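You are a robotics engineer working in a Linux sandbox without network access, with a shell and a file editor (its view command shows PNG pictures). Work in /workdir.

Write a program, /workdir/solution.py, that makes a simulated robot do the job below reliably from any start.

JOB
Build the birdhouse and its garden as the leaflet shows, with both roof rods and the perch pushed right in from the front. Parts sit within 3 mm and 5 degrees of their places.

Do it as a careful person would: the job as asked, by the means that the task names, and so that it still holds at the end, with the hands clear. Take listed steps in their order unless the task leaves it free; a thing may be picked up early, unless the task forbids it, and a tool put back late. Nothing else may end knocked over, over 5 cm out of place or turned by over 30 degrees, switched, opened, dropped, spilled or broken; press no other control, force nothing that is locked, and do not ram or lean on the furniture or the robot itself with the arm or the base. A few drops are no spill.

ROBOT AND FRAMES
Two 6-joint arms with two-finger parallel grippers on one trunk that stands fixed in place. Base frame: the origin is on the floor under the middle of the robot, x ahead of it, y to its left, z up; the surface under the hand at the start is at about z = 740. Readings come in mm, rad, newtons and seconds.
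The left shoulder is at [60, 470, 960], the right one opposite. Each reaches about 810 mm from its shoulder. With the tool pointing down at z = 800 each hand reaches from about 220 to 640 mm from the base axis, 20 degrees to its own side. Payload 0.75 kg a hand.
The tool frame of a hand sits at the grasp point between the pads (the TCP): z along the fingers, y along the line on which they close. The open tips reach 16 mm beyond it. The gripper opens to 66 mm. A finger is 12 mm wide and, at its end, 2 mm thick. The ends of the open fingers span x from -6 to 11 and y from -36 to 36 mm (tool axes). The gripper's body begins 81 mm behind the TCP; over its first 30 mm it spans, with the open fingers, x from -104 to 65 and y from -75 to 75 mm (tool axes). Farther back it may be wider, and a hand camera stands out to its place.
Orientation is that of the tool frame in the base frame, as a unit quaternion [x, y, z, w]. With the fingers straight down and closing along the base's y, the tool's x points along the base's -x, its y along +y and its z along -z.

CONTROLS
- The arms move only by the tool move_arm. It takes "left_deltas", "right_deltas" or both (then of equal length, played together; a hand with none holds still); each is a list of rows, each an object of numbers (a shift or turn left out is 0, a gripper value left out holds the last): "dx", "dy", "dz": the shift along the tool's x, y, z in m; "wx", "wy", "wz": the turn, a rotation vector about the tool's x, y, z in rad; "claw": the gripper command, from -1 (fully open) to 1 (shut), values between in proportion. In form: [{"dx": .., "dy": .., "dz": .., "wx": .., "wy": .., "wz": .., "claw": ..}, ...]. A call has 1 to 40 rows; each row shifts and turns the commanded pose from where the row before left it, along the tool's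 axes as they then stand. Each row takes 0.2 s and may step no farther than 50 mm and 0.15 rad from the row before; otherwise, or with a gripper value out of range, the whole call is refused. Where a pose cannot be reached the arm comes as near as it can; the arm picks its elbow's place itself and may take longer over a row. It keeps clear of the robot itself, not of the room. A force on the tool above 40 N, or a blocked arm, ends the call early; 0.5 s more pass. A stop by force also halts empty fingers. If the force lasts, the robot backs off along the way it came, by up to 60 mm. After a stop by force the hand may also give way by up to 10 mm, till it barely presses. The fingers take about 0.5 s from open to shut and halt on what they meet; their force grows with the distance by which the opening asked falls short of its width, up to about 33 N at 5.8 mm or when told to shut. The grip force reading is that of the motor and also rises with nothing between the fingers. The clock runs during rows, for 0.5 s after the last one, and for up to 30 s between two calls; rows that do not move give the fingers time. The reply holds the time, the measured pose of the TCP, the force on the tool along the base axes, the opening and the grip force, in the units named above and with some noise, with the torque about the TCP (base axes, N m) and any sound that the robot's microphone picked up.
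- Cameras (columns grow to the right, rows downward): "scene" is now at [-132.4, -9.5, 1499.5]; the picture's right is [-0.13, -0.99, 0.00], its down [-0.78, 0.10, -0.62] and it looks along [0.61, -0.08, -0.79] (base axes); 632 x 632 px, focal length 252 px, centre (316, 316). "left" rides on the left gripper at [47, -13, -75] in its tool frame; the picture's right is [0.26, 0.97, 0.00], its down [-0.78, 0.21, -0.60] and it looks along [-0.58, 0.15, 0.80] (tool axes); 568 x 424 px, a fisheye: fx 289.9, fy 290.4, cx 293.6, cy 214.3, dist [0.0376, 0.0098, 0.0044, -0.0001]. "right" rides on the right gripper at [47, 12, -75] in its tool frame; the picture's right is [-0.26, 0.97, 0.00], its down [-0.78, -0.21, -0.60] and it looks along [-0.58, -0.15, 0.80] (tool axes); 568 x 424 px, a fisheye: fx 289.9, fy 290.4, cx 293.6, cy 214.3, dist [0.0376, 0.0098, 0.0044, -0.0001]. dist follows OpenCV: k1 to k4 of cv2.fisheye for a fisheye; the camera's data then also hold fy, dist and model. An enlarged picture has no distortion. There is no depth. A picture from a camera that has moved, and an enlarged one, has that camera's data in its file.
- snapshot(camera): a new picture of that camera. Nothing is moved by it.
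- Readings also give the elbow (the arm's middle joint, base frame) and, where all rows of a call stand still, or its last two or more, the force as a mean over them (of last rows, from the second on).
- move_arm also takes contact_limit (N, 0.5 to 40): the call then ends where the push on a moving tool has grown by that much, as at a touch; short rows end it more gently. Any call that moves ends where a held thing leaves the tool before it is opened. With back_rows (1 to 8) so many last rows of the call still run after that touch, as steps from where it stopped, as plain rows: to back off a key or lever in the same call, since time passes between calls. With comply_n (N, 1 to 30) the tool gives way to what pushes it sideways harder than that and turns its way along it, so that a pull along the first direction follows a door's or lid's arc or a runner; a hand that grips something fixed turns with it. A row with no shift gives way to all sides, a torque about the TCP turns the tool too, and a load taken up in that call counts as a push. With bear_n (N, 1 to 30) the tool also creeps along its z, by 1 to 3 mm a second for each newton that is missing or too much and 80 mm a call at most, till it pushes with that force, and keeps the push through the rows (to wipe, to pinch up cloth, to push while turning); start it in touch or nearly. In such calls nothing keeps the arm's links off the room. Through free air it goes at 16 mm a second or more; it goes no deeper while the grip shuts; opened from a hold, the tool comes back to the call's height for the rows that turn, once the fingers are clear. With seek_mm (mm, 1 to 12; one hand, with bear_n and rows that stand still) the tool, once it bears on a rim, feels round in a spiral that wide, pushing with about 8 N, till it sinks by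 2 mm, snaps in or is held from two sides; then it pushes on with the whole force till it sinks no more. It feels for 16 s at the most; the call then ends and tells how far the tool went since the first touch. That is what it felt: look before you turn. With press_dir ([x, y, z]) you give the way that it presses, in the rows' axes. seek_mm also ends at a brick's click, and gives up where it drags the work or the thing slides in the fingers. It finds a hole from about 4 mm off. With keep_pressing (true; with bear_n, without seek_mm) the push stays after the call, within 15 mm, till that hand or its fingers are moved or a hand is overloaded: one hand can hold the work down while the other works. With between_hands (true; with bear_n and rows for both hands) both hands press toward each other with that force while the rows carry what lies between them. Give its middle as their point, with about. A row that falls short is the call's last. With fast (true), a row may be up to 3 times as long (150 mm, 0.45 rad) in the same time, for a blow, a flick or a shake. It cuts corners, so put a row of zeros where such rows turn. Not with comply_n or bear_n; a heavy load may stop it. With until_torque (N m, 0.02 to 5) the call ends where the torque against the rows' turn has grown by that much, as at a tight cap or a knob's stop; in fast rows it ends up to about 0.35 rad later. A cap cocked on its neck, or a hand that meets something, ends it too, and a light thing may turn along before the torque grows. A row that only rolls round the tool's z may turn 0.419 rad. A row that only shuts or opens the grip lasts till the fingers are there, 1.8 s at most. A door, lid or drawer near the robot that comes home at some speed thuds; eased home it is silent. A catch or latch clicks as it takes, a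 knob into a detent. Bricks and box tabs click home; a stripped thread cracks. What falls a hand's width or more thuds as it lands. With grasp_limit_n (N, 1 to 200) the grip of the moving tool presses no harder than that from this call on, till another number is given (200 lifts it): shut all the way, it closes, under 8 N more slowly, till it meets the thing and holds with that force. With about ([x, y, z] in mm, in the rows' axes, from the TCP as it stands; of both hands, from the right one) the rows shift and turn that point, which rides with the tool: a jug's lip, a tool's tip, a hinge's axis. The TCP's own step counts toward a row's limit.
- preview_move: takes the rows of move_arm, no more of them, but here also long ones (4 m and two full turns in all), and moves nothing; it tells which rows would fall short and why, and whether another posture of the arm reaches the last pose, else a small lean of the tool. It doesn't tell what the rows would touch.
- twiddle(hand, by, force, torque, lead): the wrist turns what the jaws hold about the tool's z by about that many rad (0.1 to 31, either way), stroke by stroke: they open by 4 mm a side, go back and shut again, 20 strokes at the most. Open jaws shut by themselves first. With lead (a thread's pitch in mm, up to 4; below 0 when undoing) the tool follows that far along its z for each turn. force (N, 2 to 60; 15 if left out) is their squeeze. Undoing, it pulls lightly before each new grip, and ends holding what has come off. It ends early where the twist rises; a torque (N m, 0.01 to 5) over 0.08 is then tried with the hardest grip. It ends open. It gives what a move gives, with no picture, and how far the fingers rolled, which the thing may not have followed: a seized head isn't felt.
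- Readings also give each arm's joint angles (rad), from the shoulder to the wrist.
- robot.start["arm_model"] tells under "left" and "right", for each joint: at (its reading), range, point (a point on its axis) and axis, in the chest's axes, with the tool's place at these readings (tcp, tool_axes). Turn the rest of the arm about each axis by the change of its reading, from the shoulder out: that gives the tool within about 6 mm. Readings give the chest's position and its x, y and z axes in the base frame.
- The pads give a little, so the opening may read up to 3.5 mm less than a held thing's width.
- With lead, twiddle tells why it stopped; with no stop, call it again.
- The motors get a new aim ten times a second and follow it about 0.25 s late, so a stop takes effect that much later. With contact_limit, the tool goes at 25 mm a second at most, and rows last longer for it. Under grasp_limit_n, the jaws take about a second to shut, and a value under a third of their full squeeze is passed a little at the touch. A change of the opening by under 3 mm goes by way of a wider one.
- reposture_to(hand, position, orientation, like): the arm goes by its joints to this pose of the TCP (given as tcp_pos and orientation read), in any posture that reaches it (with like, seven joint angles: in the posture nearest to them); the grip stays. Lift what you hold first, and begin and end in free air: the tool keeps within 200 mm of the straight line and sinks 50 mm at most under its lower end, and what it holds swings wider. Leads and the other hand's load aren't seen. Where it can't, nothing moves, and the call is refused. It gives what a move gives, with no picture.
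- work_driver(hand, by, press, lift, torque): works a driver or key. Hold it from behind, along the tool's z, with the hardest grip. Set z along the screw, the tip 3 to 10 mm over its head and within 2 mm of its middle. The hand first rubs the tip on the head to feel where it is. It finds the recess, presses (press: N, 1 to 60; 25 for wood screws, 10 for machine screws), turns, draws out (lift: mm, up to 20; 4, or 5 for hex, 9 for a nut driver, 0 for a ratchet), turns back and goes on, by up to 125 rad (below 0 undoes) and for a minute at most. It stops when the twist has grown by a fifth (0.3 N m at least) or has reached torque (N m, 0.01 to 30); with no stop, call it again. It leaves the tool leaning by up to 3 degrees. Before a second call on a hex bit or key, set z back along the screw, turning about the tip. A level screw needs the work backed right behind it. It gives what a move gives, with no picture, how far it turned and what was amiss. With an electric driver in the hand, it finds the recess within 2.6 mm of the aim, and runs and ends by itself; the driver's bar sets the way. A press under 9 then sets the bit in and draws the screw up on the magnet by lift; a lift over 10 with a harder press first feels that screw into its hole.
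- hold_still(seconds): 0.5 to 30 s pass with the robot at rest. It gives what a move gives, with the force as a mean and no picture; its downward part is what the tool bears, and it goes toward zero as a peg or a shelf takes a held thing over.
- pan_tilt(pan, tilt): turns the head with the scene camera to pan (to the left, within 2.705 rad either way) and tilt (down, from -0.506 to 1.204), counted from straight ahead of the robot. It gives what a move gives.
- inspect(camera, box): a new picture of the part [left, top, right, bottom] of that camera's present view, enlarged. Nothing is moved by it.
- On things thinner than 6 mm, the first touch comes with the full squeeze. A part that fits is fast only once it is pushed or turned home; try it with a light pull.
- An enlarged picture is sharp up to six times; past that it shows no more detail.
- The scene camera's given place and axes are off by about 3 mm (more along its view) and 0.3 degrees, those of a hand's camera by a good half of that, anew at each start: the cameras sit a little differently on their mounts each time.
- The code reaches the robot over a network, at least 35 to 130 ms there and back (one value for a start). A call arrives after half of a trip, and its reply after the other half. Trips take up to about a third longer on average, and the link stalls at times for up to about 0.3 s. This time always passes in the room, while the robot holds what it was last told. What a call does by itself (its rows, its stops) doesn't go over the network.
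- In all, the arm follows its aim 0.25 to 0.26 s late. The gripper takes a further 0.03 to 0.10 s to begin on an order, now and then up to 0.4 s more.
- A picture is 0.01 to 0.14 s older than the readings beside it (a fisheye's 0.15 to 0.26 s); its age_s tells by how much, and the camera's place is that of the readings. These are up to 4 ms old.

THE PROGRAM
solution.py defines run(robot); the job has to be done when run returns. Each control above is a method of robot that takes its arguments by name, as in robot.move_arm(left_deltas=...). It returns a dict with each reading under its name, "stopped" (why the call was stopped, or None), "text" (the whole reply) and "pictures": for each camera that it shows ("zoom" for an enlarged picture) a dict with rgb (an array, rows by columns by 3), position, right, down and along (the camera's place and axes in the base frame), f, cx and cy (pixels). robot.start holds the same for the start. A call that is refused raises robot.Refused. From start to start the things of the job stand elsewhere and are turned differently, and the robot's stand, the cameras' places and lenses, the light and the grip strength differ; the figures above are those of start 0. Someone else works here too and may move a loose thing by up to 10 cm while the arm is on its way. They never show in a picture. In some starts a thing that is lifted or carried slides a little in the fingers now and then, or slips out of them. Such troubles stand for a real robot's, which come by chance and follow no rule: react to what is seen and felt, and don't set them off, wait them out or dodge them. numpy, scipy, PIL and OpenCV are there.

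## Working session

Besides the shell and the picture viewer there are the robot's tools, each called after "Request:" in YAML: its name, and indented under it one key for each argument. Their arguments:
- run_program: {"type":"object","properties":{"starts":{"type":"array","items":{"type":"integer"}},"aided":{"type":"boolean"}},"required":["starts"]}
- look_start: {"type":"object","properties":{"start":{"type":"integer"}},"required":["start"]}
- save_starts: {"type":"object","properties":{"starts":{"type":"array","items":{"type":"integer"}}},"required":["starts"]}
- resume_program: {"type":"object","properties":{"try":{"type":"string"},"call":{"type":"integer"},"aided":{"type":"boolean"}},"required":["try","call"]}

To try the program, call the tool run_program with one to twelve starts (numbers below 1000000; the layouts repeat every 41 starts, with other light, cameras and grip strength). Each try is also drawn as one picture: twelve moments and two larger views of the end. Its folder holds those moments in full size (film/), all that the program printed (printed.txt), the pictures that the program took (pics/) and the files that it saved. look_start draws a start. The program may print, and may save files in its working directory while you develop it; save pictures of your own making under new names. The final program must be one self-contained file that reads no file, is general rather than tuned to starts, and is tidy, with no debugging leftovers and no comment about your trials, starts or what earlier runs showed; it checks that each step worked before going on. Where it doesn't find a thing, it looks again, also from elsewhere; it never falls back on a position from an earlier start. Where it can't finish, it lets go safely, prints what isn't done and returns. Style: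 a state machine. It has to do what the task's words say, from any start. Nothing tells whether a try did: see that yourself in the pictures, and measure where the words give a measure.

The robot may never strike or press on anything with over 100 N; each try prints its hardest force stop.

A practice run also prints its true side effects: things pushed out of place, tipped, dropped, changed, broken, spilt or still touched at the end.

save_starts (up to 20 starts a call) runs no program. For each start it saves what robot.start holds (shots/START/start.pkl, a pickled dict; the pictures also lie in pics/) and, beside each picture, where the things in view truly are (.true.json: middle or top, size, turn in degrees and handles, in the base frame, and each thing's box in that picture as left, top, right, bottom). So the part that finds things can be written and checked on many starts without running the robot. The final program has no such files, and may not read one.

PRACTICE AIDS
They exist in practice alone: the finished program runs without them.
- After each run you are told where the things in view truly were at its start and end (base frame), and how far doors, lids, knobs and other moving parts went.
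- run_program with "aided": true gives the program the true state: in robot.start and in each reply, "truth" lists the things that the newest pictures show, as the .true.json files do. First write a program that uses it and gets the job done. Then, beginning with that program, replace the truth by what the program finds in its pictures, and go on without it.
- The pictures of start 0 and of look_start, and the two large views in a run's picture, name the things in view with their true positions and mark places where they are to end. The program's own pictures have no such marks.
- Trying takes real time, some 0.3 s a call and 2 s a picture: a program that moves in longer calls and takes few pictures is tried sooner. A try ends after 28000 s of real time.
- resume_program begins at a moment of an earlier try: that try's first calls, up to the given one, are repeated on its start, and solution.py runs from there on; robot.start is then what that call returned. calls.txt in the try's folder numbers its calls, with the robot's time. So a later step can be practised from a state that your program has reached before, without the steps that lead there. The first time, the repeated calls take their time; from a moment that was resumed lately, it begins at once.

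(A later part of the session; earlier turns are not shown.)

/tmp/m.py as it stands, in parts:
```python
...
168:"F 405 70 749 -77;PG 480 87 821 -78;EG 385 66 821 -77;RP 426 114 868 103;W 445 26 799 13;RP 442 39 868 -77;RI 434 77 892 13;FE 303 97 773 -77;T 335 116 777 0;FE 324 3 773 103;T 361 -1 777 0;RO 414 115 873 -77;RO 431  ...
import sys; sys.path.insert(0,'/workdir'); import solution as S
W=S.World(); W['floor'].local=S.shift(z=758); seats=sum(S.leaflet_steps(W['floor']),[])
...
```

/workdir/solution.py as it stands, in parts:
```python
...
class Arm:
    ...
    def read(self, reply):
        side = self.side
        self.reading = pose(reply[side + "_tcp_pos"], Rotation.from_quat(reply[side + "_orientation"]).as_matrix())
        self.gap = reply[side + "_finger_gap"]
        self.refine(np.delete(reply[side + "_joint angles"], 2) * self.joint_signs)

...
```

View /workdir/v/walls_end.png

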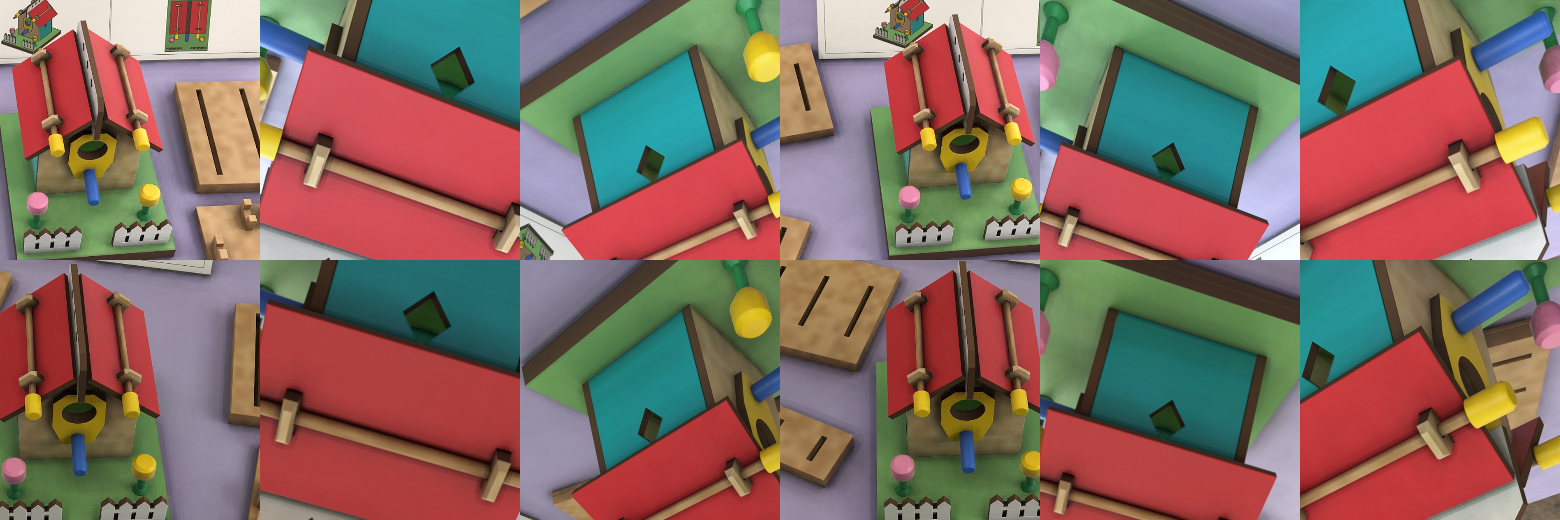

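Request:
run_program:
  starts: [164,165,167,171,172,174,175,187,200,202]

```text
start 164: the program ran to its end; ended at 1166 s after 815 calls; force stops 0; side effects: none; picture: runs/040_start164/film.png
truly, at the start (base frame, mm): birdhouse floor middle [500.0, -69.0, 749.0], turned -83.0 degrees; plain gable middle [515.0, 322.0, 818.0], turned 0.0 degrees; entrance gable middle [515.0, 264.0, 818.0], turned 0.0 degrees; side wall middle [514.0, 214.0, 796.0], turned 0.0 degrees; roof panel middle [518.0, -299.0, 787.0], turned 159.0 degrees; side wall middle [514.0, 160.0, 796.0], turned 0.0 degrees; roof panel middle [502.0, -351.0, 787.0], turned 159.0 degrees; ridge board middle [533.0, -247.0, 771.0], turned -17.0 degrees; picket fence middle [352.0, 193.0, 770.0], turned -4.0 degrees; wooden tulip middle [566.0, 69.0, 767.0], turned -84.0 degrees; picket fence middle [348.0, 143.0, 770.0], turned -4.0 degrees; wooden tulip middle [286.0, -4.0, 767.0], turned 74.0 degrees; roof rod middle [316.0, -275.0, 765.0], turned -2.0 degrees; roof rod middle [271.0, -273.0, 765.0], turned -2.0 degrees; perch middle [361.0, -278.0, 765.0], turned -2.0 degrees; roof holder middle [518.0, -299.0, 749.0], turned -107.0 degrees
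truly, at the end (base frame, mm): birdhouse floor middle [379.0, -7.0, 749.0], turned -94.0 degrees; plain gable middle [456.0, -13.0, 821.0], turned -94.0 degrees; entrance gable middle [359.0, -6.0, 821.0], turned -94.0 degrees; side wall middle [413.0, 43.0, 799.0], turned -4.0 degrees; roof panel middle [412.0, 29.0, 868.0], turned 86.0 degrees; side wall middle [405.0, -61.0, 799.0], turned 176.0 degrees; roof panel middle [406.0, -47.0, 868.0], turned -94.0 degrees; ridge board middle [409.0, -9.0, 892.0], turned -5.0 degrees; picket fence middle [283.0, -48.0, 773.0], turned 86.0 degrees; wooden tulip middle [326.0, 57.0, 777.0], turned -102.0 degrees; picket fence middle [290.0, 48.0, 773.0], turned -94.0 degrees; wooden tulip middle [317.0, -62.0, 777.0], turned 153.0 degrees; roof rod middle [401.0, 34.0, 873.0], turned -94.0 degrees; roof rod middle [394.0, -50.0, 873.0], turned -94.0 degrees; perch middle [341.0, -5.0, 801.0], turned -89.0 degrees
place: the second wall has slid in the fingers
The birdhouse and its garden are built.

start 165: the program ran to its end; ended at 898 s after 643 calls; force stops 0; side effects: none; picture: runs/040_start165/film.png
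truly, at the start (base frame, mm): birdhouse floor middle [515.0, 57.0, 749.0], turned 175.0 degrees; plain gable middle [509.0, 396.0, 818.0], turned 1.0 degrees; entrance gable middle [510.0, 339.0, 818.0], turned 1.0 degrees; side wall middle [512.0, 288.0, 796.0], turned 1.0 degrees; roof panel middle [524.0, -171.0, 787.0], turned 174.0 degrees; side wall middle [513.0, 234.0, 796.0], turned 1.0 degrees; roof panel middle [523.0, -225.0, 787.0], turned 174.0 degrees; ridge board middle [525.0, -117.0, 771.0], turned -1.0 degrees; picket fence middle [370.0, 296.0, 770.0], turned -3.0 degrees; wooden tulip middle [331.0, -17.0, 767.0], turned 163.0 degrees; picket fence middle [368.0, 246.0, 770.0], turned -3.0 degrees; wooden tulip middle [320.0, 127.0, 767.0], turned -107.0 degrees; roof rod middle [322.0, -171.0, 765.0], turned 3.0 degrees; roof rod middle [277.0, -173.0, 765.0], turned 3.0 degrees; perch middle [367.0, -170.0, 765.0], turned 3.0 degrees; rod rest middle [321.0, -175.0, 754.0], turned 3.0 degrees
truly, at the end (base frame, mm): birdhouse floor middle [354.0, 60.0, 749.0], turned -80.0 degrees; plain gable middle [429.0, 74.0, 821.0], turned -80.0 degrees; entrance gable middle [334.0, 57.0, 821.0], turned -80.0 degrees; side wall middle [374.0, 117.0, 799.0], turned 10.0 degrees; roof panel middle [377.0, 103.0, 868.0], turned 100.0 degrees; side wall middle [393.0, 15.0, 799.0], turned 10.0 degrees; roof panel middle [390.0, 28.0, 868.0], turned -80.0 degrees; ridge board middle [383.0, 66.0, 892.0], turned 10.0 degrees; picket fence middle [271.0, -4.0, 773.0], turned 100.0 degrees; wooden tulip middle [286.0, 109.0, 777.0], turned -3.0 degrees; picket fence middle [254.0, 91.0, 773.0], turned -80.0 degrees; wooden tulip middle [307.0, -9.0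, 777.0], turned 59.0 degrees; roof rod middle [380.0, 22.0, 873.0], turned -80.0 degrees; roof rod middle [365.0, 105.0, 873.0], turned -80.0 degrees; perch middle [316.0, 54.0, 801.0], turned 100.0 degrees; garden holder middle [375.0, 318.0, 747.0], turned -93.0 degrees
The birdhouse and its garden are built.

start 167: the program ran to its end; ended at 1141 s after 769 calls; force stops 0; side effects: none; picture: runs/040_start167/film.png
truly, at the start (base frame, mm): birdhouse floor middle [552.0, -62.0, 749.0], turned -90.0 degrees; plain gable middle [595.0, 262.0, 818.0], turned 6.0 degrees; entrance gable middle [601.0, 206.0, 818.0], turned 6.0 degrees; side wall middle [607.0, 155.0, 796.0], turned 6.0 degrees; roof panel middle [618.0, -292.0, 787.0], turned 170.0 degrees; side wall middle [613.0, 101.0, 796.0], turned 6.0 degrees; roof panel middle [614.0, -346.0, 787.0], turned 170.0 degrees; ridge board middle [622.0, -239.0, 771.0], turned -5.0 degrees; picket fence middle [429.0, 171.0, 770.0], turned -5.0 degrees; wooden tulip middle [405.0, -95.0, 767.0], turned 114.0 degrees; picket fence middle [425.0, 122.0, 770.0], turned -5.0 degrees; wooden tulip middle [449.0, 56.0, 767.0], turned 107.0 degrees; roof rod middle [426.0, -311.0, 765.0], turned -1.0 degrees; roof rod middle [381.0, -310.0, 765.0], turned -1.0 degrees; perch middle [471.0, -312.0, 765.0], turned -1.0 degrees; rod rest middle [425.0, -315.0, 754.0], turned -1.0 degrees
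truly, at the end (base frame, mm): birdhouse floor middle [467.0, -79.0, 749.0], turned -104.0 degrees; plain gable middle [542.0, -97.0, 821.0], turned -104.0 degrees; entrance gable middle [448.0, -74.0, 821.0], turned -104.0 degrees; side wall middle [509.0, -36.0, 799.0], turned -14.0 degrees; roof panel middle [487.0, -123.0, 868.0], turned -104.0 degrees; side wall middle [484.0, -136.0, 799.0], turned 166.0 degrees; roof panel middle [506.0, -49.0, 868.0], turned 76.0 degrees; ridge board middle [497.0, -86.0, 892.0], turned -14.0 degrees; picket fence middle [366.0, -103.0, 773.0], turned 76.0 degrees; wooden tulip middle [426.0, -7.0, 777.0], turned -166.0 degrees; picket fence middle [389.0, -10.0, 773.0], turned -104.0 degrees; wooden tulip middle [397.0, -123.0, 777.0], turned -57.0 degrees; roof rod middle [496.0, -43.0, 873.0], turned -104.0 degrees; roof rod middle [475.0, -124.0, 873.0], turned -104.0 degrees; perch middle [430.0, -70.0, 801.0], turned 76.0 degrees; rod rest middle [426.0, -315.0, 754.0], turned -1.0 degrees
The birdhouse and its garden are built.

start 171: the program ran to its end; ended at 876 s after 688 calls; force stops 0; side effects: none; picture: runs/040_start171/film.png
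truly, at the start (base frame, mm): birdhouse floor middle [456.0, 54.0, 749.0], turned 83.0 degrees; plain gable middle [622.0, 394.0, 818.0], turned -7.0 degrees; entrance gable middle [614.0, 337.0, 818.0], turned -7.0 degrees; side wall middle [608.0, 287.0, 796.0], turned -7.0 degrees; roof panel middle [632.0, -204.0, 787.0], turned 176.0 degrees; side wall middle [600.0, 233.0, 796.0], turned -7.0 degrees; roof panel middle [633.0, -258.0, 787.0], turned 176.0 degrees; ridge board middle [631.0, -150.0, 771.0], turned 1.0 degrees; picket fence middle [469.0, 255.0, 770.0], turned 0.0 degrees; wooden tulip middle [379.0, 260.0, 767.0], turned -42.0 degrees; picket fence middle [469.0, 205.0, 770.0], turned 0.0 degrees; wooden tulip middle [409.0, 441.0, 767.0], turned -14.0 degrees; roof rod middle [429.0, -181.0, 765.0], turned -6.0 degrees; roof rod middle [384.0, -176.0, 765.0], turned -6.0 degrees; perch middle [515.0, -142.0, 746.0], turned -7.0 degrees; garden holder middle [469.0, 280.0, 747.0], turned -90.0 degrees
truly, at the end (base frame, mm): birdhouse floor middle [438.0, 72.0, 749.0], turned -82.0 degrees; plain gable middle [514.0, 84.0, 821.0], turned -82.0 degrees; entrance gable middle [418.0, 70.0, 821.0], turned -82.0 degrees; side wall middle [460.0, 128.0, 799.0], turned 8.0 degrees; roof panel middle [462.0, 115.0, 868.0], turned 98.0 degrees; side wall middle [475.0, 26.0, 799.0], turned 8.0 degrees; roof panel middle [473.0, 39.0, 868.0], turned -82.0 degrees; ridge board middle [468.0, 77.0, 892.0], turned 9.0 degrees; picket fence middle [339.0, 106.0, 773.0], turned -82.0 degrees; wooden tulip middle [372.0, 123.0, 777.0], turned 161.0 degrees; picket fence middle [353.0, 11.0, 773.0], turned 98.0 degrees; wooden tulip middle [389.0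, 5.0, 777.0], turned -173.0 degrees; roof rod middle [451.0, 117.0, 873.0], turned -82.0 degrees; roof rod middle [463.0, 34.0, 873.0], turned -82.0 degrees; perch middle [400.0, 67.0, 801.0], turned -78.0 degrees
The birdhouse and its garden are built.

start 172: the program ran to its end; ended at 873 s after 643 calls; force stops 0; side effects: none; picture: runs/040_start172/film.png
truly, at the start (base frame, mm): birdhouse floor middle [365.0, -10.0, 749.0], turned 12.0 degrees; plain gable middle [541.0, 322.0, 818.0], turned -1.0 degrees; entrance gable middle [540.0, 265.0, 818.0], turned -1.0 degrees; side wall middle [539.0, 214.0, 796.0], turned -1.0 degrees; roof panel middle [516.0, -243.0, 787.0], turned 172.0 degrees; side wall middle [537.0, 160.0, 796.0], turned -1.0 degrees; roof panel middle [513.0, -297.0, 787.0], turned 172.0 degrees; ridge board middle [518.0, -190.0, 771.0], turned -3.0 degrees; picket fence middle [391.0, 250.0, 770.0], turned -2.0 degrees; wooden tulip middle [579.0, 18.0, 767.0], turned -141.0 degrees; picket fence middle [389.0, 200.0, 770.0], turned -2.0 degrees; wooden tulip middle [312.0, 249.0, 767.0], turned 12.0 degrees; roof rod middle [340.0, -223.0, 765.0], turned -1.0 degrees; roof rod middle [295.0, -222.0, 765.0], turned -1.0 degrees; perch middle [385.0, -225.0, 765.0], turned -1.0 degrees; rod rest middle [339.0, -227.0, 754.0], turned -1.0 degrees
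truly, at the end (base frame, mm): birdhouse floor middle [349.0, 47.0, 749.0], turned -76.0 degrees; plain gable middle [424.0, 66.0, 821.0], turned -76.0 degrees; entrance gable middle [330.0, 43.0, 821.0], turned -76.0 degrees; side wall middle [366.0, 105.0, 799.0], turned 14.0 degrees; roof panel middle [388.0, 17.0, 868.0], turned -76.0 degrees; side wall middle [391.0, 4.0, 799.0], turned 14.0 degrees; roof panel middle [370.0, 92.0, 868.0], turned 104.0 degrees; ridge board middle [378.0, 55.0, 892.0], turned 14.0 degrees; picket fence middle [270.0, -22.0, 773.0], turned 104.0 degrees; wooden tulip middle [279.0, 91.0, 777.0], turned -109.0 degrees; picket fence middle [248.0, 72.0, 773.0], turned 104.0 degrees; wooden tulip middle [307.0, -25.0, 777.0], turned 178.0 degrees; roof rod middle [358.0, 93.0, 873.0], turned -76.0 degrees; roof rod middle [377.0, 11.0, 873.0], turned -76.0 degrees; perch middle [312.0, 39.0, 801.0], turned 101.0 degrees
The birdhouse and its garden are built.

start 174: the program ran to its end; ended at 876 s after 632 calls; force stops 0; side effects: none; picture: runs/040_start174/film.png
truly, at the start (base frame, mm): birdhouse floor middle [556.0, 99.0, 749.0], turned -179.0 degrees; plain gable middle [564.0, 454.0, 818.0], turned 9.0 degrees; entrance gable middle [573.0, 398.0, 818.0], turned 9.0 degrees; side wall middle [581.0, 347.0, 796.0], turned 9.0 degrees; roof panel middle [570.0, -181.0, 787.0], turned 167.0 degrees; side wall middle [590.0, 294.0, 796.0], turned 9.0 degrees; roof panel middle [563.0, -235.0, 787.0], turned 167.0 degrees; ridge board middle [578.0, -128.0, 771.0], turned -8.0 degrees; picket fence middle [430.0, 317.0, 770.0], turned 5.0 degrees; wooden tulip middle [386.0, 0.0, 767.0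], turned -49.0 degrees; picket fence middle [434.0, 267.0, 770.0], turned 5.0 degrees; wooden tulip middle [327.0, 338.0, 767.0], turned -175.0 degrees; roof rod middle [386.0, -134.0, 765.0], turned -15.0 degrees; roof rod middle [342.0, -122.0, 765.0], turned -15.0 degrees; perch middle [429.0, -146.0, 765.0], turned -15.0 degrees; rod rest middle [384.0, -137.0, 754.0], turned -15.0 degrees
truly, at the end (base frame, mm): birdhouse floor middle [393.0, 80.0, 749.0], turned -74.0 degrees; plain gable middle [467.0, 101.0, 821.0], turned -74.0 degrees; entrance gable middle [374.0, 74.0, 821.0], turned -74.0 degrees; side wall middle [408.0, 138.0, 799.0], turned 16.0 degrees; roof panel middle [412.0, 125.0, 868.0], turned 106.0 degrees; side wall middle [436.0, 38.0, 799.0], turned 16.0 degrees; roof panel middle [432.0, 51.0, 868.0], turned -74.0 degrees; ridge board middle [422.0, 88.0, 892.0], turned 16.0 degrees; picket fence middle [290.0, 101.0, 773.0], turned 106.0 degrees; wooden tulip middle [321.0, 122.0, 777.0], turned -51.0 degrees; picket fence middle [316.0, 8.0, 773.0], turned 106.0 degrees; wooden tulip middle [353.0, 6.0, 777.0], turned -4.0 degrees; roof rod middle [400.0, 126.0, 873.0], turned -74.0 degrees; roof rod middle [422.0, 44.0, 873.0], turned -74.0 degrees; perch middle [356.0, 69.0, 801.0], turned 107.0 degrees; garden holder middle [428.0, 340.0, 747.0], turned -84.0 degrees
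The birdhouse and its garden are built.

start 175: the program ran to its end; ended at 1373 s after 923 calls; force stops 0; side effects: none; picture: runs/040_start175/film.png
truly, at the start (base frame, mm): birdhouse floor middle [541.0, -31.0, 749.0], turned -87.0 degrees; plain gable middle [595.0, 350.0, 818.0], turned 0.0 degrees; entrance gable middle [596.0, 293.0, 818.0], turned 0.0 degrees; side wall middle [596.0, 242.0, 796.0], turned 0.0 degrees; roof panel middle [573.0, -261.0, 787.0], turned -175.0 degrees; side wall middle [596.0, 188.0, 796.0], turned 0.0 degrees; roof panel middle [582.0, -314.0, 787.0], turned -175.0 degrees; ridge board middle [563.0, -208.0, 771.0], turned 10.0 degrees; picket fence middle [333.0, 119.0, 770.0], turned 0.0 degrees; wooden tulip middle [324.0, -35.0, 767.0], turned 47.0 degrees; picket fence middle [333.0, 69.0, 770.0], turned 0.0 degrees; wooden tulip middle [479.0, 355.0, 767.0], turned -31.0 degrees; roof rod middle [361.0, -269.0, 765.0], turned 0.0 degrees; roof rod middle [316.0, -268.0, 765.0], turned 0.0 degrees; perch middle [485.0, -309.0, 746.0], turned -10.0 degrees; rod rest middle [360.0, -273.0, 754.0], turned 0.0 degrees
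truly, at the end (base frame, mm): birdhouse floor middle [407.0, -61.0, 749.0], turned -91.0 degrees; plain gable middle [483.0, -62.0, 821.0], turned -91.0 degrees; entrance gable middle [387.0, -60.0, 821.0], turned -91.0 degrees; side wall middle [437.0, -9.0, 799.0], turned -1.0 degrees; roof panel middle [436.0, -99.0, 868.0], turned -91.0 degrees; side wall middle [436.0, -113.0, 799.0], turned 179.0 degrees; roof panel middle [437.0, -23.0, 868.0], turned 89.0 degrees; ridge board middle [436.0, -61.0, 892.0], turned -1.0 degrees; picket fence middle [313.0, -108.0, 773.0], turned -91.0 degrees; wooden tulip middle [349.0, 0.0, 777.0], turned -126.0 degrees; picket fence middle [314.0, -12.0, 773.0], turned -91.0 degrees; wooden tulip middle [348.0, -120.0, 777.0], turned 16.0 degrees; roof rod middle [425.0, -103.0, 873.0], turned -91.0 degrees; roof rod middle [426.0, -19.0, 873.0], turned -91.0 degrees; perch middle [368.0, -60.0, 801.0], turned -91.0 degrees
check: the right rod does not sit right
check: the left rod does not sit right
The birdhouse and its garden are built.

start 187: the program ran to its end; ended at 922 s after 697 calls; force stops 0; side effects: none; picture: runs/040_start187/film.png
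truly, at the start (base frame, mm): birdhouse floor middle [344.0, -53.0, 749.0], turned 179.0 degrees; plain gable middle [524.0, 321.0, 818.0], turned -5.0 degrees; entrance gable middle [520.0, 264.0, 818.0], turned -5.0 degrees; side wall middle [515.0, 214.0, 796.0], turned -5.0 degrees; roof panel middle [536.0, -235.0, 787.0], turned 177.0 degrees; side wall middle [511.0, 160.0, 796.0], turned -5.0 degrees; roof panel middle [537.0, -289.0, 787.0], turned 177.0 degrees; ridge board middle [534.0, -181.0, 771.0], turned 2.0 degrees; picket fence middle [359.0, 155.0, 770.0], turned 22.0 degrees; wooden tulip middle [559.0, -57.0, 767.0], turned -163.0 degrees; picket fence middle [378.0, 108.0, 770.0], turned 22.0 degrees; wooden tulip middle [502.0, 35.0, 767.0], turned 16.0 degrees; roof rod middle [320.0, -286.0, 765.0], turned -1.0 degrees; roof rod middle [275.0, -285.0, 765.0], turned -1.0 degrees; perch middle [409.0, -259.0, 746.0], turned -4.0 degrees; rod rest middle [320.0, -290.0, 754.0], turned -1.0 degrees
truly, at the end (base frame, mm): birdhouse floor middle [343.0, -30.0, 749.0], turned -91.0 degrees; plain gable middle [420.0, -32.0, 821.0], turned -91.0 degrees; entrance gable middle [323.0, -29.0, 821.0], turned -91.0 degrees; side wall middle [372.0, -83.0, 799.0], turned 179.0 degrees; roof panel middle [373.0, -69.0, 868.0], turned -91.0 degrees; side wall middle [375.0, 21.0, 799.0], turned -1.0 degrees; roof panel middle [375.0, 8.0, 868.0], turned 89.0 degrees; ridge board middle [374.0, -30.0, 892.0], turned -2.0 degrees; picket fence middle [249.0, -76.0, 773.0], turned 88.0 degrees; wooden tulip middle [287.0, 32.0, 777.0], turned 138.0 degrees; picket fence middle [252.0, 20.0, 773.0], turned 88.0 degrees; wooden tulip middle [284.0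, -89.0, 777.0], turned 94.0 degrees; roof rod middle [362.0, -72.0, 873.0], turned -91.0 degrees; roof rod middle [363.0, 12.0, 873.0], turned -91.0 degrees; perch middle [305.0, -29.0, 801.0], turned 92.0 degrees; rod rest middle [320.0, -290.0, 754.0], turned -1.0 degrees
The birdhouse and its garden are built.

start 200: the program ran to its end; ended at 857 s after 652 calls; force stops 0; side effects: none; picture: runs/040_start200/film.png
truly, at the start (base frame, mm): birdhouse floor middle [494.0, 169.0, 749.0], turned -92.0 degrees; plain gable middle [532.0, 509.0, 818.0], turned -13.0 degrees; entrance gable middle [520.0, 453.0, 818.0], turned -13.0 degrees; side wall middle [508.0, 404.0, 796.0], turned -13.0 degrees; roof panel middle [526.0, -77.0, 787.0], turned 168.0 degrees; side wall middle [496.0, 351.0, 796.0], turned -13.0 degrees; roof panel middle [520.0, -130.0, 787.0], turned 168.0 degrees; ridge board middle [533.0, -23.0, 771.0], turned -7.0 degrees; picket fence middle [297.0, 327.0, 770.0], turned -16.0 degrees; wooden tulip middle [287.0, 53.0, 767.0], turned 120.0 degrees; picket fence middle [283.0, 279.0, 770.0], turned -16.0 degrees; wooden tulip middle [276.0, 133.0, 767.0], turned 159.0 degrees; roof rod middle [315.0, -84.0, 765.0], turned 0.0 degrees; roof rod middle [270.0, -84.0, 765.0], turned 0.0 degrees; perch middle [367.0, -43.0, 756.0], turned -110.0 degrees; garden holder middle [304.0, 351.0, 747.0], turned -106.0 degrees
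truly, at the end (base frame, mm): birdhouse floor middle [398.0, 151.0, 749.0], turned -32.0 degrees; plain gable middle [439.0, 217.0, 821.0], turned -32.0 degrees; entrance gable middle [387.0, 135.0, 821.0], turned -32.0 degrees; side wall middle [370.0, 205.0, 799.0], turned 58.0 degrees; roof panel middle [447.0, 157.0, 868.0], turned -32.0 degrees; side wall middle [458.0, 150.0, 799.0], turned -122.0 degrees; roof panel middle [381.0, 197.0, 868.0], turned 148.0 degrees; ridge board middle [414.0, 177.0, 892.0], turned -122.0 degrees; picket fence middle [390.0, 47.0, 773.0], turned 148.0 degrees; wooden tulip middle [316.0, 134.0, 777.0], turned 111.0 degrees; picket fence middle [308.0, 98.0, 773.0], turned 148.0 degrees; wooden tulip middle [419.0, 70.0, 777.0], turned -118.0 degrees; roof rod middle [444.0, 145.0, 873.0], turned -32.0 degrees; roof rod middle [372.0, 190.0, 873.0], turned -32.0 degrees; perch middle [377.0, 119.0, 801.0], turned -33.0 degrees; garden holder middle [303.0, 351.0, 747.0], turned -105.0 degrees
place: the first wall has slid in the fingers
place: the ridge has slid in the fingers
The birdhouse and its garden are built.

start 202: the program ran to its end; ended at 961 s after 702 calls; force stops 0; side effects: none; picture: runs/040_start202/film.png
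truly, at the start (base frame, mm): birdhouse floor middle [475.0, -22.0, 749.0], turned -102.0 degrees; plain gable middle [586.0, 300.0, 818.0], turned 3.0 degrees; entrance gable middle [589.0, 243.0, 818.0], turned 3.0 degrees; side wall middle [592.0, 192.0, 796.0], turned 3.0 degrees; roof panel middle [555.0, -252.0, 787.0], turned 178.0 degrees; side wall middle [594.0, 138.0, 796.0], turned 3.0 degrees; roof panel middle [557.0, -306.0, 787.0], turned 178.0 degrees; ridge board middle [552.0, -198.0, 771.0], turned 3.0 degrees; picket fence middle [453.0, 224.0, 770.0], turned 0.0 degrees; wooden tulip middle [389.0, 299.0, 767.0], turned 128.0 degrees; picket fence middle [453.0, 174.0, 770.0], turned 0.0 degrees; wooden tulip middle [354.0, 227.0, 767.0], turned -53.0 degrees; roof rod middle [389.0, -256.0, 765.0], turned -1.0 degrees; roof rod middle [344.0, -256.0, 765.0], turned -1.0 degrees; perch middle [434.0, -258.0, 765.0], turned -1.0 degrees; rod rest middle [388.0, -260.0, 754.0], turned -1.0 degrees
truly, at the end (base frame, mm): birdhouse floor middle [395.0, 40.0, 749.0], turned -91.0 degrees; plain gable middle [473.0, 39.0, 821.0], turned -91.0 degrees; entrance gable middle [376.0, 41.0, 821.0], turned -91.0 degrees; side wall middle [427.0, 92.0, 799.0], turned -1.0 degrees; roof panel middle [426.0, 78.0, 868.0], turned 89.0 degrees; side wall middle [425.0, -12.0, 799.0], turned -1.0 degrees; roof panel middle [425.0, 1.0, 868.0], turned 89.0 degrees; ridge board middle [425.0, 40.0, 892.0], turned -1.0 degrees; picket fence middle [303.0, 90.0, 773.0], turned -91.0 degrees; wooden tulip middle [339.0, 101.0, 777.0], turned 39.0 degrees; picket fence middle [302.0, -6.0, 773.0], turned 89.0 degrees; wooden tulip middle [336.0, -19.0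, 777.0], turned 106.0 degrees; roof rod middle [414.0, -2.0, 873.0], turned -91.0 degrees; roof rod middle [415.0, 82.0, 873.0], turned -91.0 degrees; perch middle [357.0, 40.0, 801.0], turned 94.0 degrees
The birdhouse and its garden are built.
```

```bash
cd /workdir && python3 - <<'EOF'
s=open('/tmp/m.py').read()
a=s.index('E={');b=s.index('import sys;')
s=s[:a]+'''E={
164:"F 379 -7 749 -94;PG 456 -13 821 -94;EG 359 -6 821 -94;W 413 43 799 -4;RP 412 29 868 86;W 405 -61 799 176;RP 406 -47 868 -94;RI 409 -9 892 -5;FE 283 -48 773 86;T 326 57 777 0;FE 290 48 773 -94;T 317 -62 777 0;RO 401 34 873 -94;RO 394 -50 873 -94;P 341 -5 801 0",
165:"F 354 60 749 -80;PG 429 74 821 -80;EG 334 57 821 -80;W 374 117 799 10;RP 377 103 868 100;W 393 15 799 10;RP 390 28 868 -80;RI 383 66 892 10;FE 271 -4 773 100;T 286 109 777 0;FE 254 91 773 -80;T 307 -9 777 0;RO 380 22 873 -80;RO 365 105 873 -80;P 316 54 801 0",
167:"F 467 -79 749 -104;PG 542 -97 821 -104;EG 448 -74 821 -104;W 509 -36 799 -14;RP 487 -123 868 -104;W 484 -136 799 166;RP 506 -49 868 76;RI 497 -86 892 -14;FE 366 -103 773 76;T 426 -7 777 0;FE 389 -10 773 -104;T 397 -123 777 0;RO 496 -43 873 -104;RO 475 -124 873 -104;P 430 -70 801 0",
171:"F 438 72 749 -82;PG 514 84 821 -82;EG 418 70 821 -82;W 460 128 799 8;RP 462 115 868 98;W 475 26 799 8;RP 473 39 868 -82;RI 468 77 892 9;FE 339 106 773 -82;T 372 123 777 0;FE 353 11 773 98;T 389 5 777 0;RO 451 117 873 -82;RO 463 34 873 -82;P 400 67 801 0",
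172:"F 349 47 749 -76;PG 424 66 821 -76;EG 330 43 821 -76;W 366 105 799 14;RP 388 17 868 -76;W 391 4 799 14;RP 370 92 868 104;RI 378 55 892 14;FE 270 -22 773 104;T 279 91 777 0;FE 248 72 773 104;T 307 -25 777 0;RO 358 93 873 -76;RO 377 11 873 -76;P 312 39 801 0",
174:"F 393 80 749 -74;PG 467 101 821 -74;EG 374 74 821 -74;W 408 138 799 16;RP 412 125 868 106;W 436 38 799 16;RP 432 51 868 -74;RI 422 88 892 16;FE 290 101 773 106;T 321 122 777 0;FE 316 8 773 106;T 353 6 777 0;RO 400 126 873 -74;RO 422 44 873 -74;P 356 69 801 0",
175:"F 407 -61 749 -91;PG 483 -62 821 -91;EG 387 -60 821 -91;W 437 -9 799 -1;RP 436 -99 868 -91;W 436 -113 799 179;RP 437 -23 868 89;RI 436 -61 892 -1;FE 313 -108 773 -91;T 349 0 777 0;FE 314 -12 773 -91;T 348 -120 777 0;RO 425 -103 873 -91;RO 426 -19 873 -91;P 368 -60 801 0",
187:"F 343 -30 749 -91;PG 420 -32 821 -91;EG 323 -29 821 -91;W 372 -83 799 179;RP 373 -69 868 -91;W 375 21 799 -1;RP 375 8 868 89;RI 374 -30 892 -2;FE 249 -76 773 88;T 287 32 777 0;FE 252 20 773 88;T 284 -89 777 0;RO 362 -72 873 -91;RO 363 12 873 -91;P 305 -29 801 0",
200:"F 398 151 749 -32;PG 439 217 821 -32;EG 387 135 821 -32;W 370 205 799 58;RP 447 157 868 -32;W 458 150 799 -122;RP 381 197 868 148;RI 414 177 892 -122;FE 390 47 773 148;T 316 134 777 0;FE 308 98 773 148;T 419 70 777 0;RO 444 145 873 -32;RO 372 190 873 -32;P 377 119 801 0",
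202:"F 395 40 749 -91;PG 473 39 821 -91;EG 376 41 821 -91;W 427 92 799 -1;RP 426 78 868 89;W 425 -12 799 -1;RP 425 1 868 89;RI 425 40 892 -1;FE 303 90 773 -91;T 339 101 777 0;FE 302 -6 773 89;T 336 -19 777 0;RO 414 -2 873 -91;RO 415 82 873 -91;P 357 40 801 0"}
'''+s[b:]
exec(s)
import glob,cv2
ims=[]
for k in E:
    fs=sorted(glob.glob(f'runs/040_start{k}/pics/*.png'),key=lambda f:int(f.split('/')[-1].split('_')[0]))
    im=cv2.resize(cv2.imread(fs[-6]),(310,310));cv2.putText(im,str(k),(5,22),0,0.7,(0,255,255),2);ims.append(im)
cv2.imwrite('v/ends40.png',np.vstack([np.hstack(ims[:5]),np.hstack(ims[5:])]))
EOF
cmp solution.py runs/040_start164/solution.py && cmp solution.py runs/039_start234/solution.py && echo same; grep -n "^import\|^from\|open(\|truth\|pickle" solution.py; grep -n -i "#.*\(start [0-9]\|trial\|earlier run\|debug\)" solution.py; python3 - <<'EOF'
import ast,re
s=open('/workdir/solution.py').read();t=ast.parse(s)
names=[n.name for n in ast.walk(t) if isinstance(n,(ast.FunctionDef,ast.ClassDef))]+[x.id for n in t.body if isinstance(n,ast.Assign) for tt in n.targets for x in ast.walk(tt) if isinstance(x,ast.Name)]
print('unused:',[n for n in set(names) if len(re.findall(r'\b'+n+r'\b',s))<2])
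EOF
```

```text
164 14 parts; worst (1.2, 'RO', [-0.4, -1.0, -0.4]) worst turn 1.0 pins out [-0.1, 1.0, 0.0]
165 14 parts; worst (1.3, 'P', [-0.7, -0.5, -1.0]) worst turn 0 pins out [-0.0, 0.4, 0.5]
167 14 parts; worst (1.0, 'RI', [-0.5, 0.8, 0.3]) worst turn 0 pins out [-0.4, 0.4, 0.1]
171 14 parts; worst (1.4, 'RP', [-1.3, -0.2, -0.2]) worst turn 1.0 pins out [-0.1, -0.5, 0.3]
172 14 parts; worst (1.6, 'P', [-1.2, 0.2, -1.0]) worst turn 0 pins out [-0.9, 0.5, -0.2]
174 14 parts; worst (1.2, 'RO', [0.4, -1.0, -0.4]) worst turn 0 pins out [-0.4, 1.0, 0.6]
175 14 parts; worst (1.5, 'P', [-0.3, -1.0, -1.0]) worst turn 0 pins out [0.3, 0.7, 1.0]
187 14 parts; worst (1.5, 'RP', [-0.6, 1.3, -0.2]) worst turn 1.0 pins out [-0.7, -0.3, 0.0]
200 14 parts; worst (1.3, 'P', [-0.9, -0.3, -1.0]) worst turn 0 pins out [-0.3, -0.3, 0.3]
202 14 parts; worst (1.2, 'W', [-0.6, 1.1, -0.2]) worst turn 0 pins out [-0.7, -0.3, -0.0]
same
8:import contextlib
9:import functools
10:import itertools
11:from collections import Counter, namedtuple
13:import cv2
14:import numpy as np
15:from scipy import ndimage
16:from scipy.spatial.transform import Rotation
unused: ['__getitem__', '__str__']
```

View /workdir/v/ends40.png

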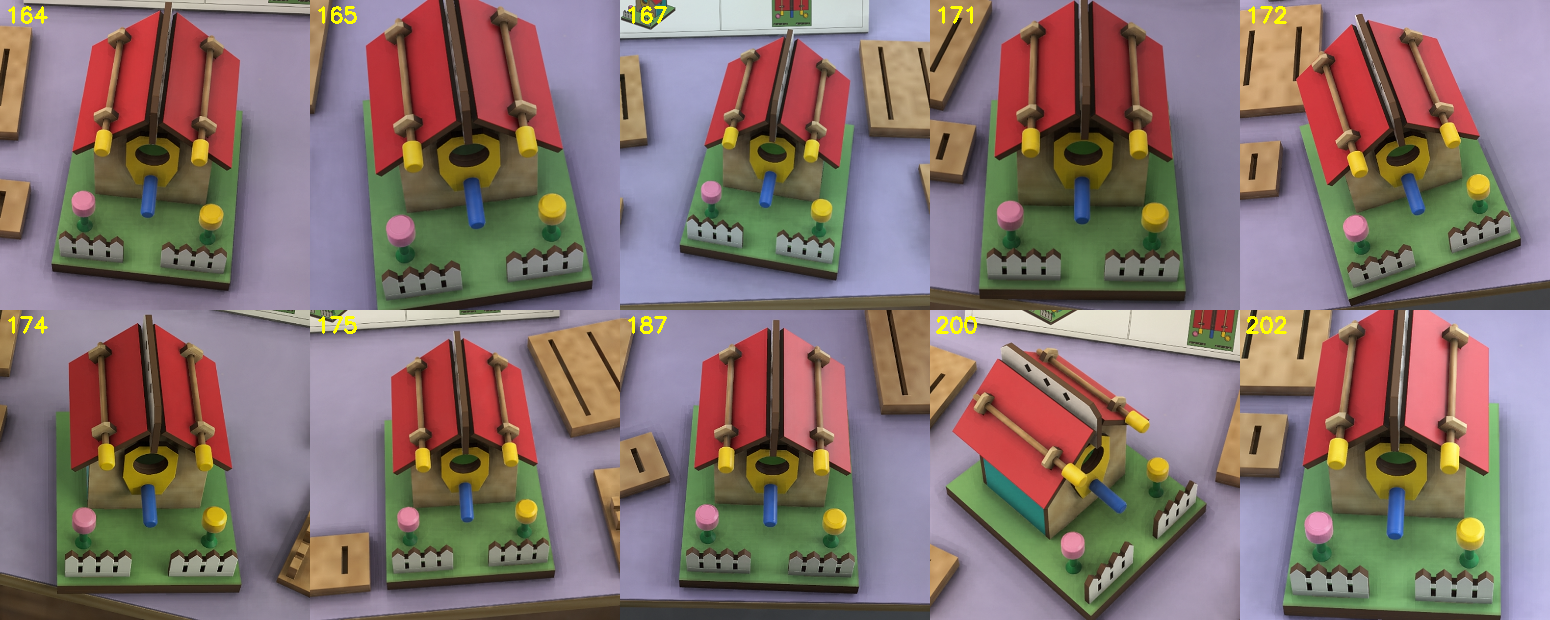

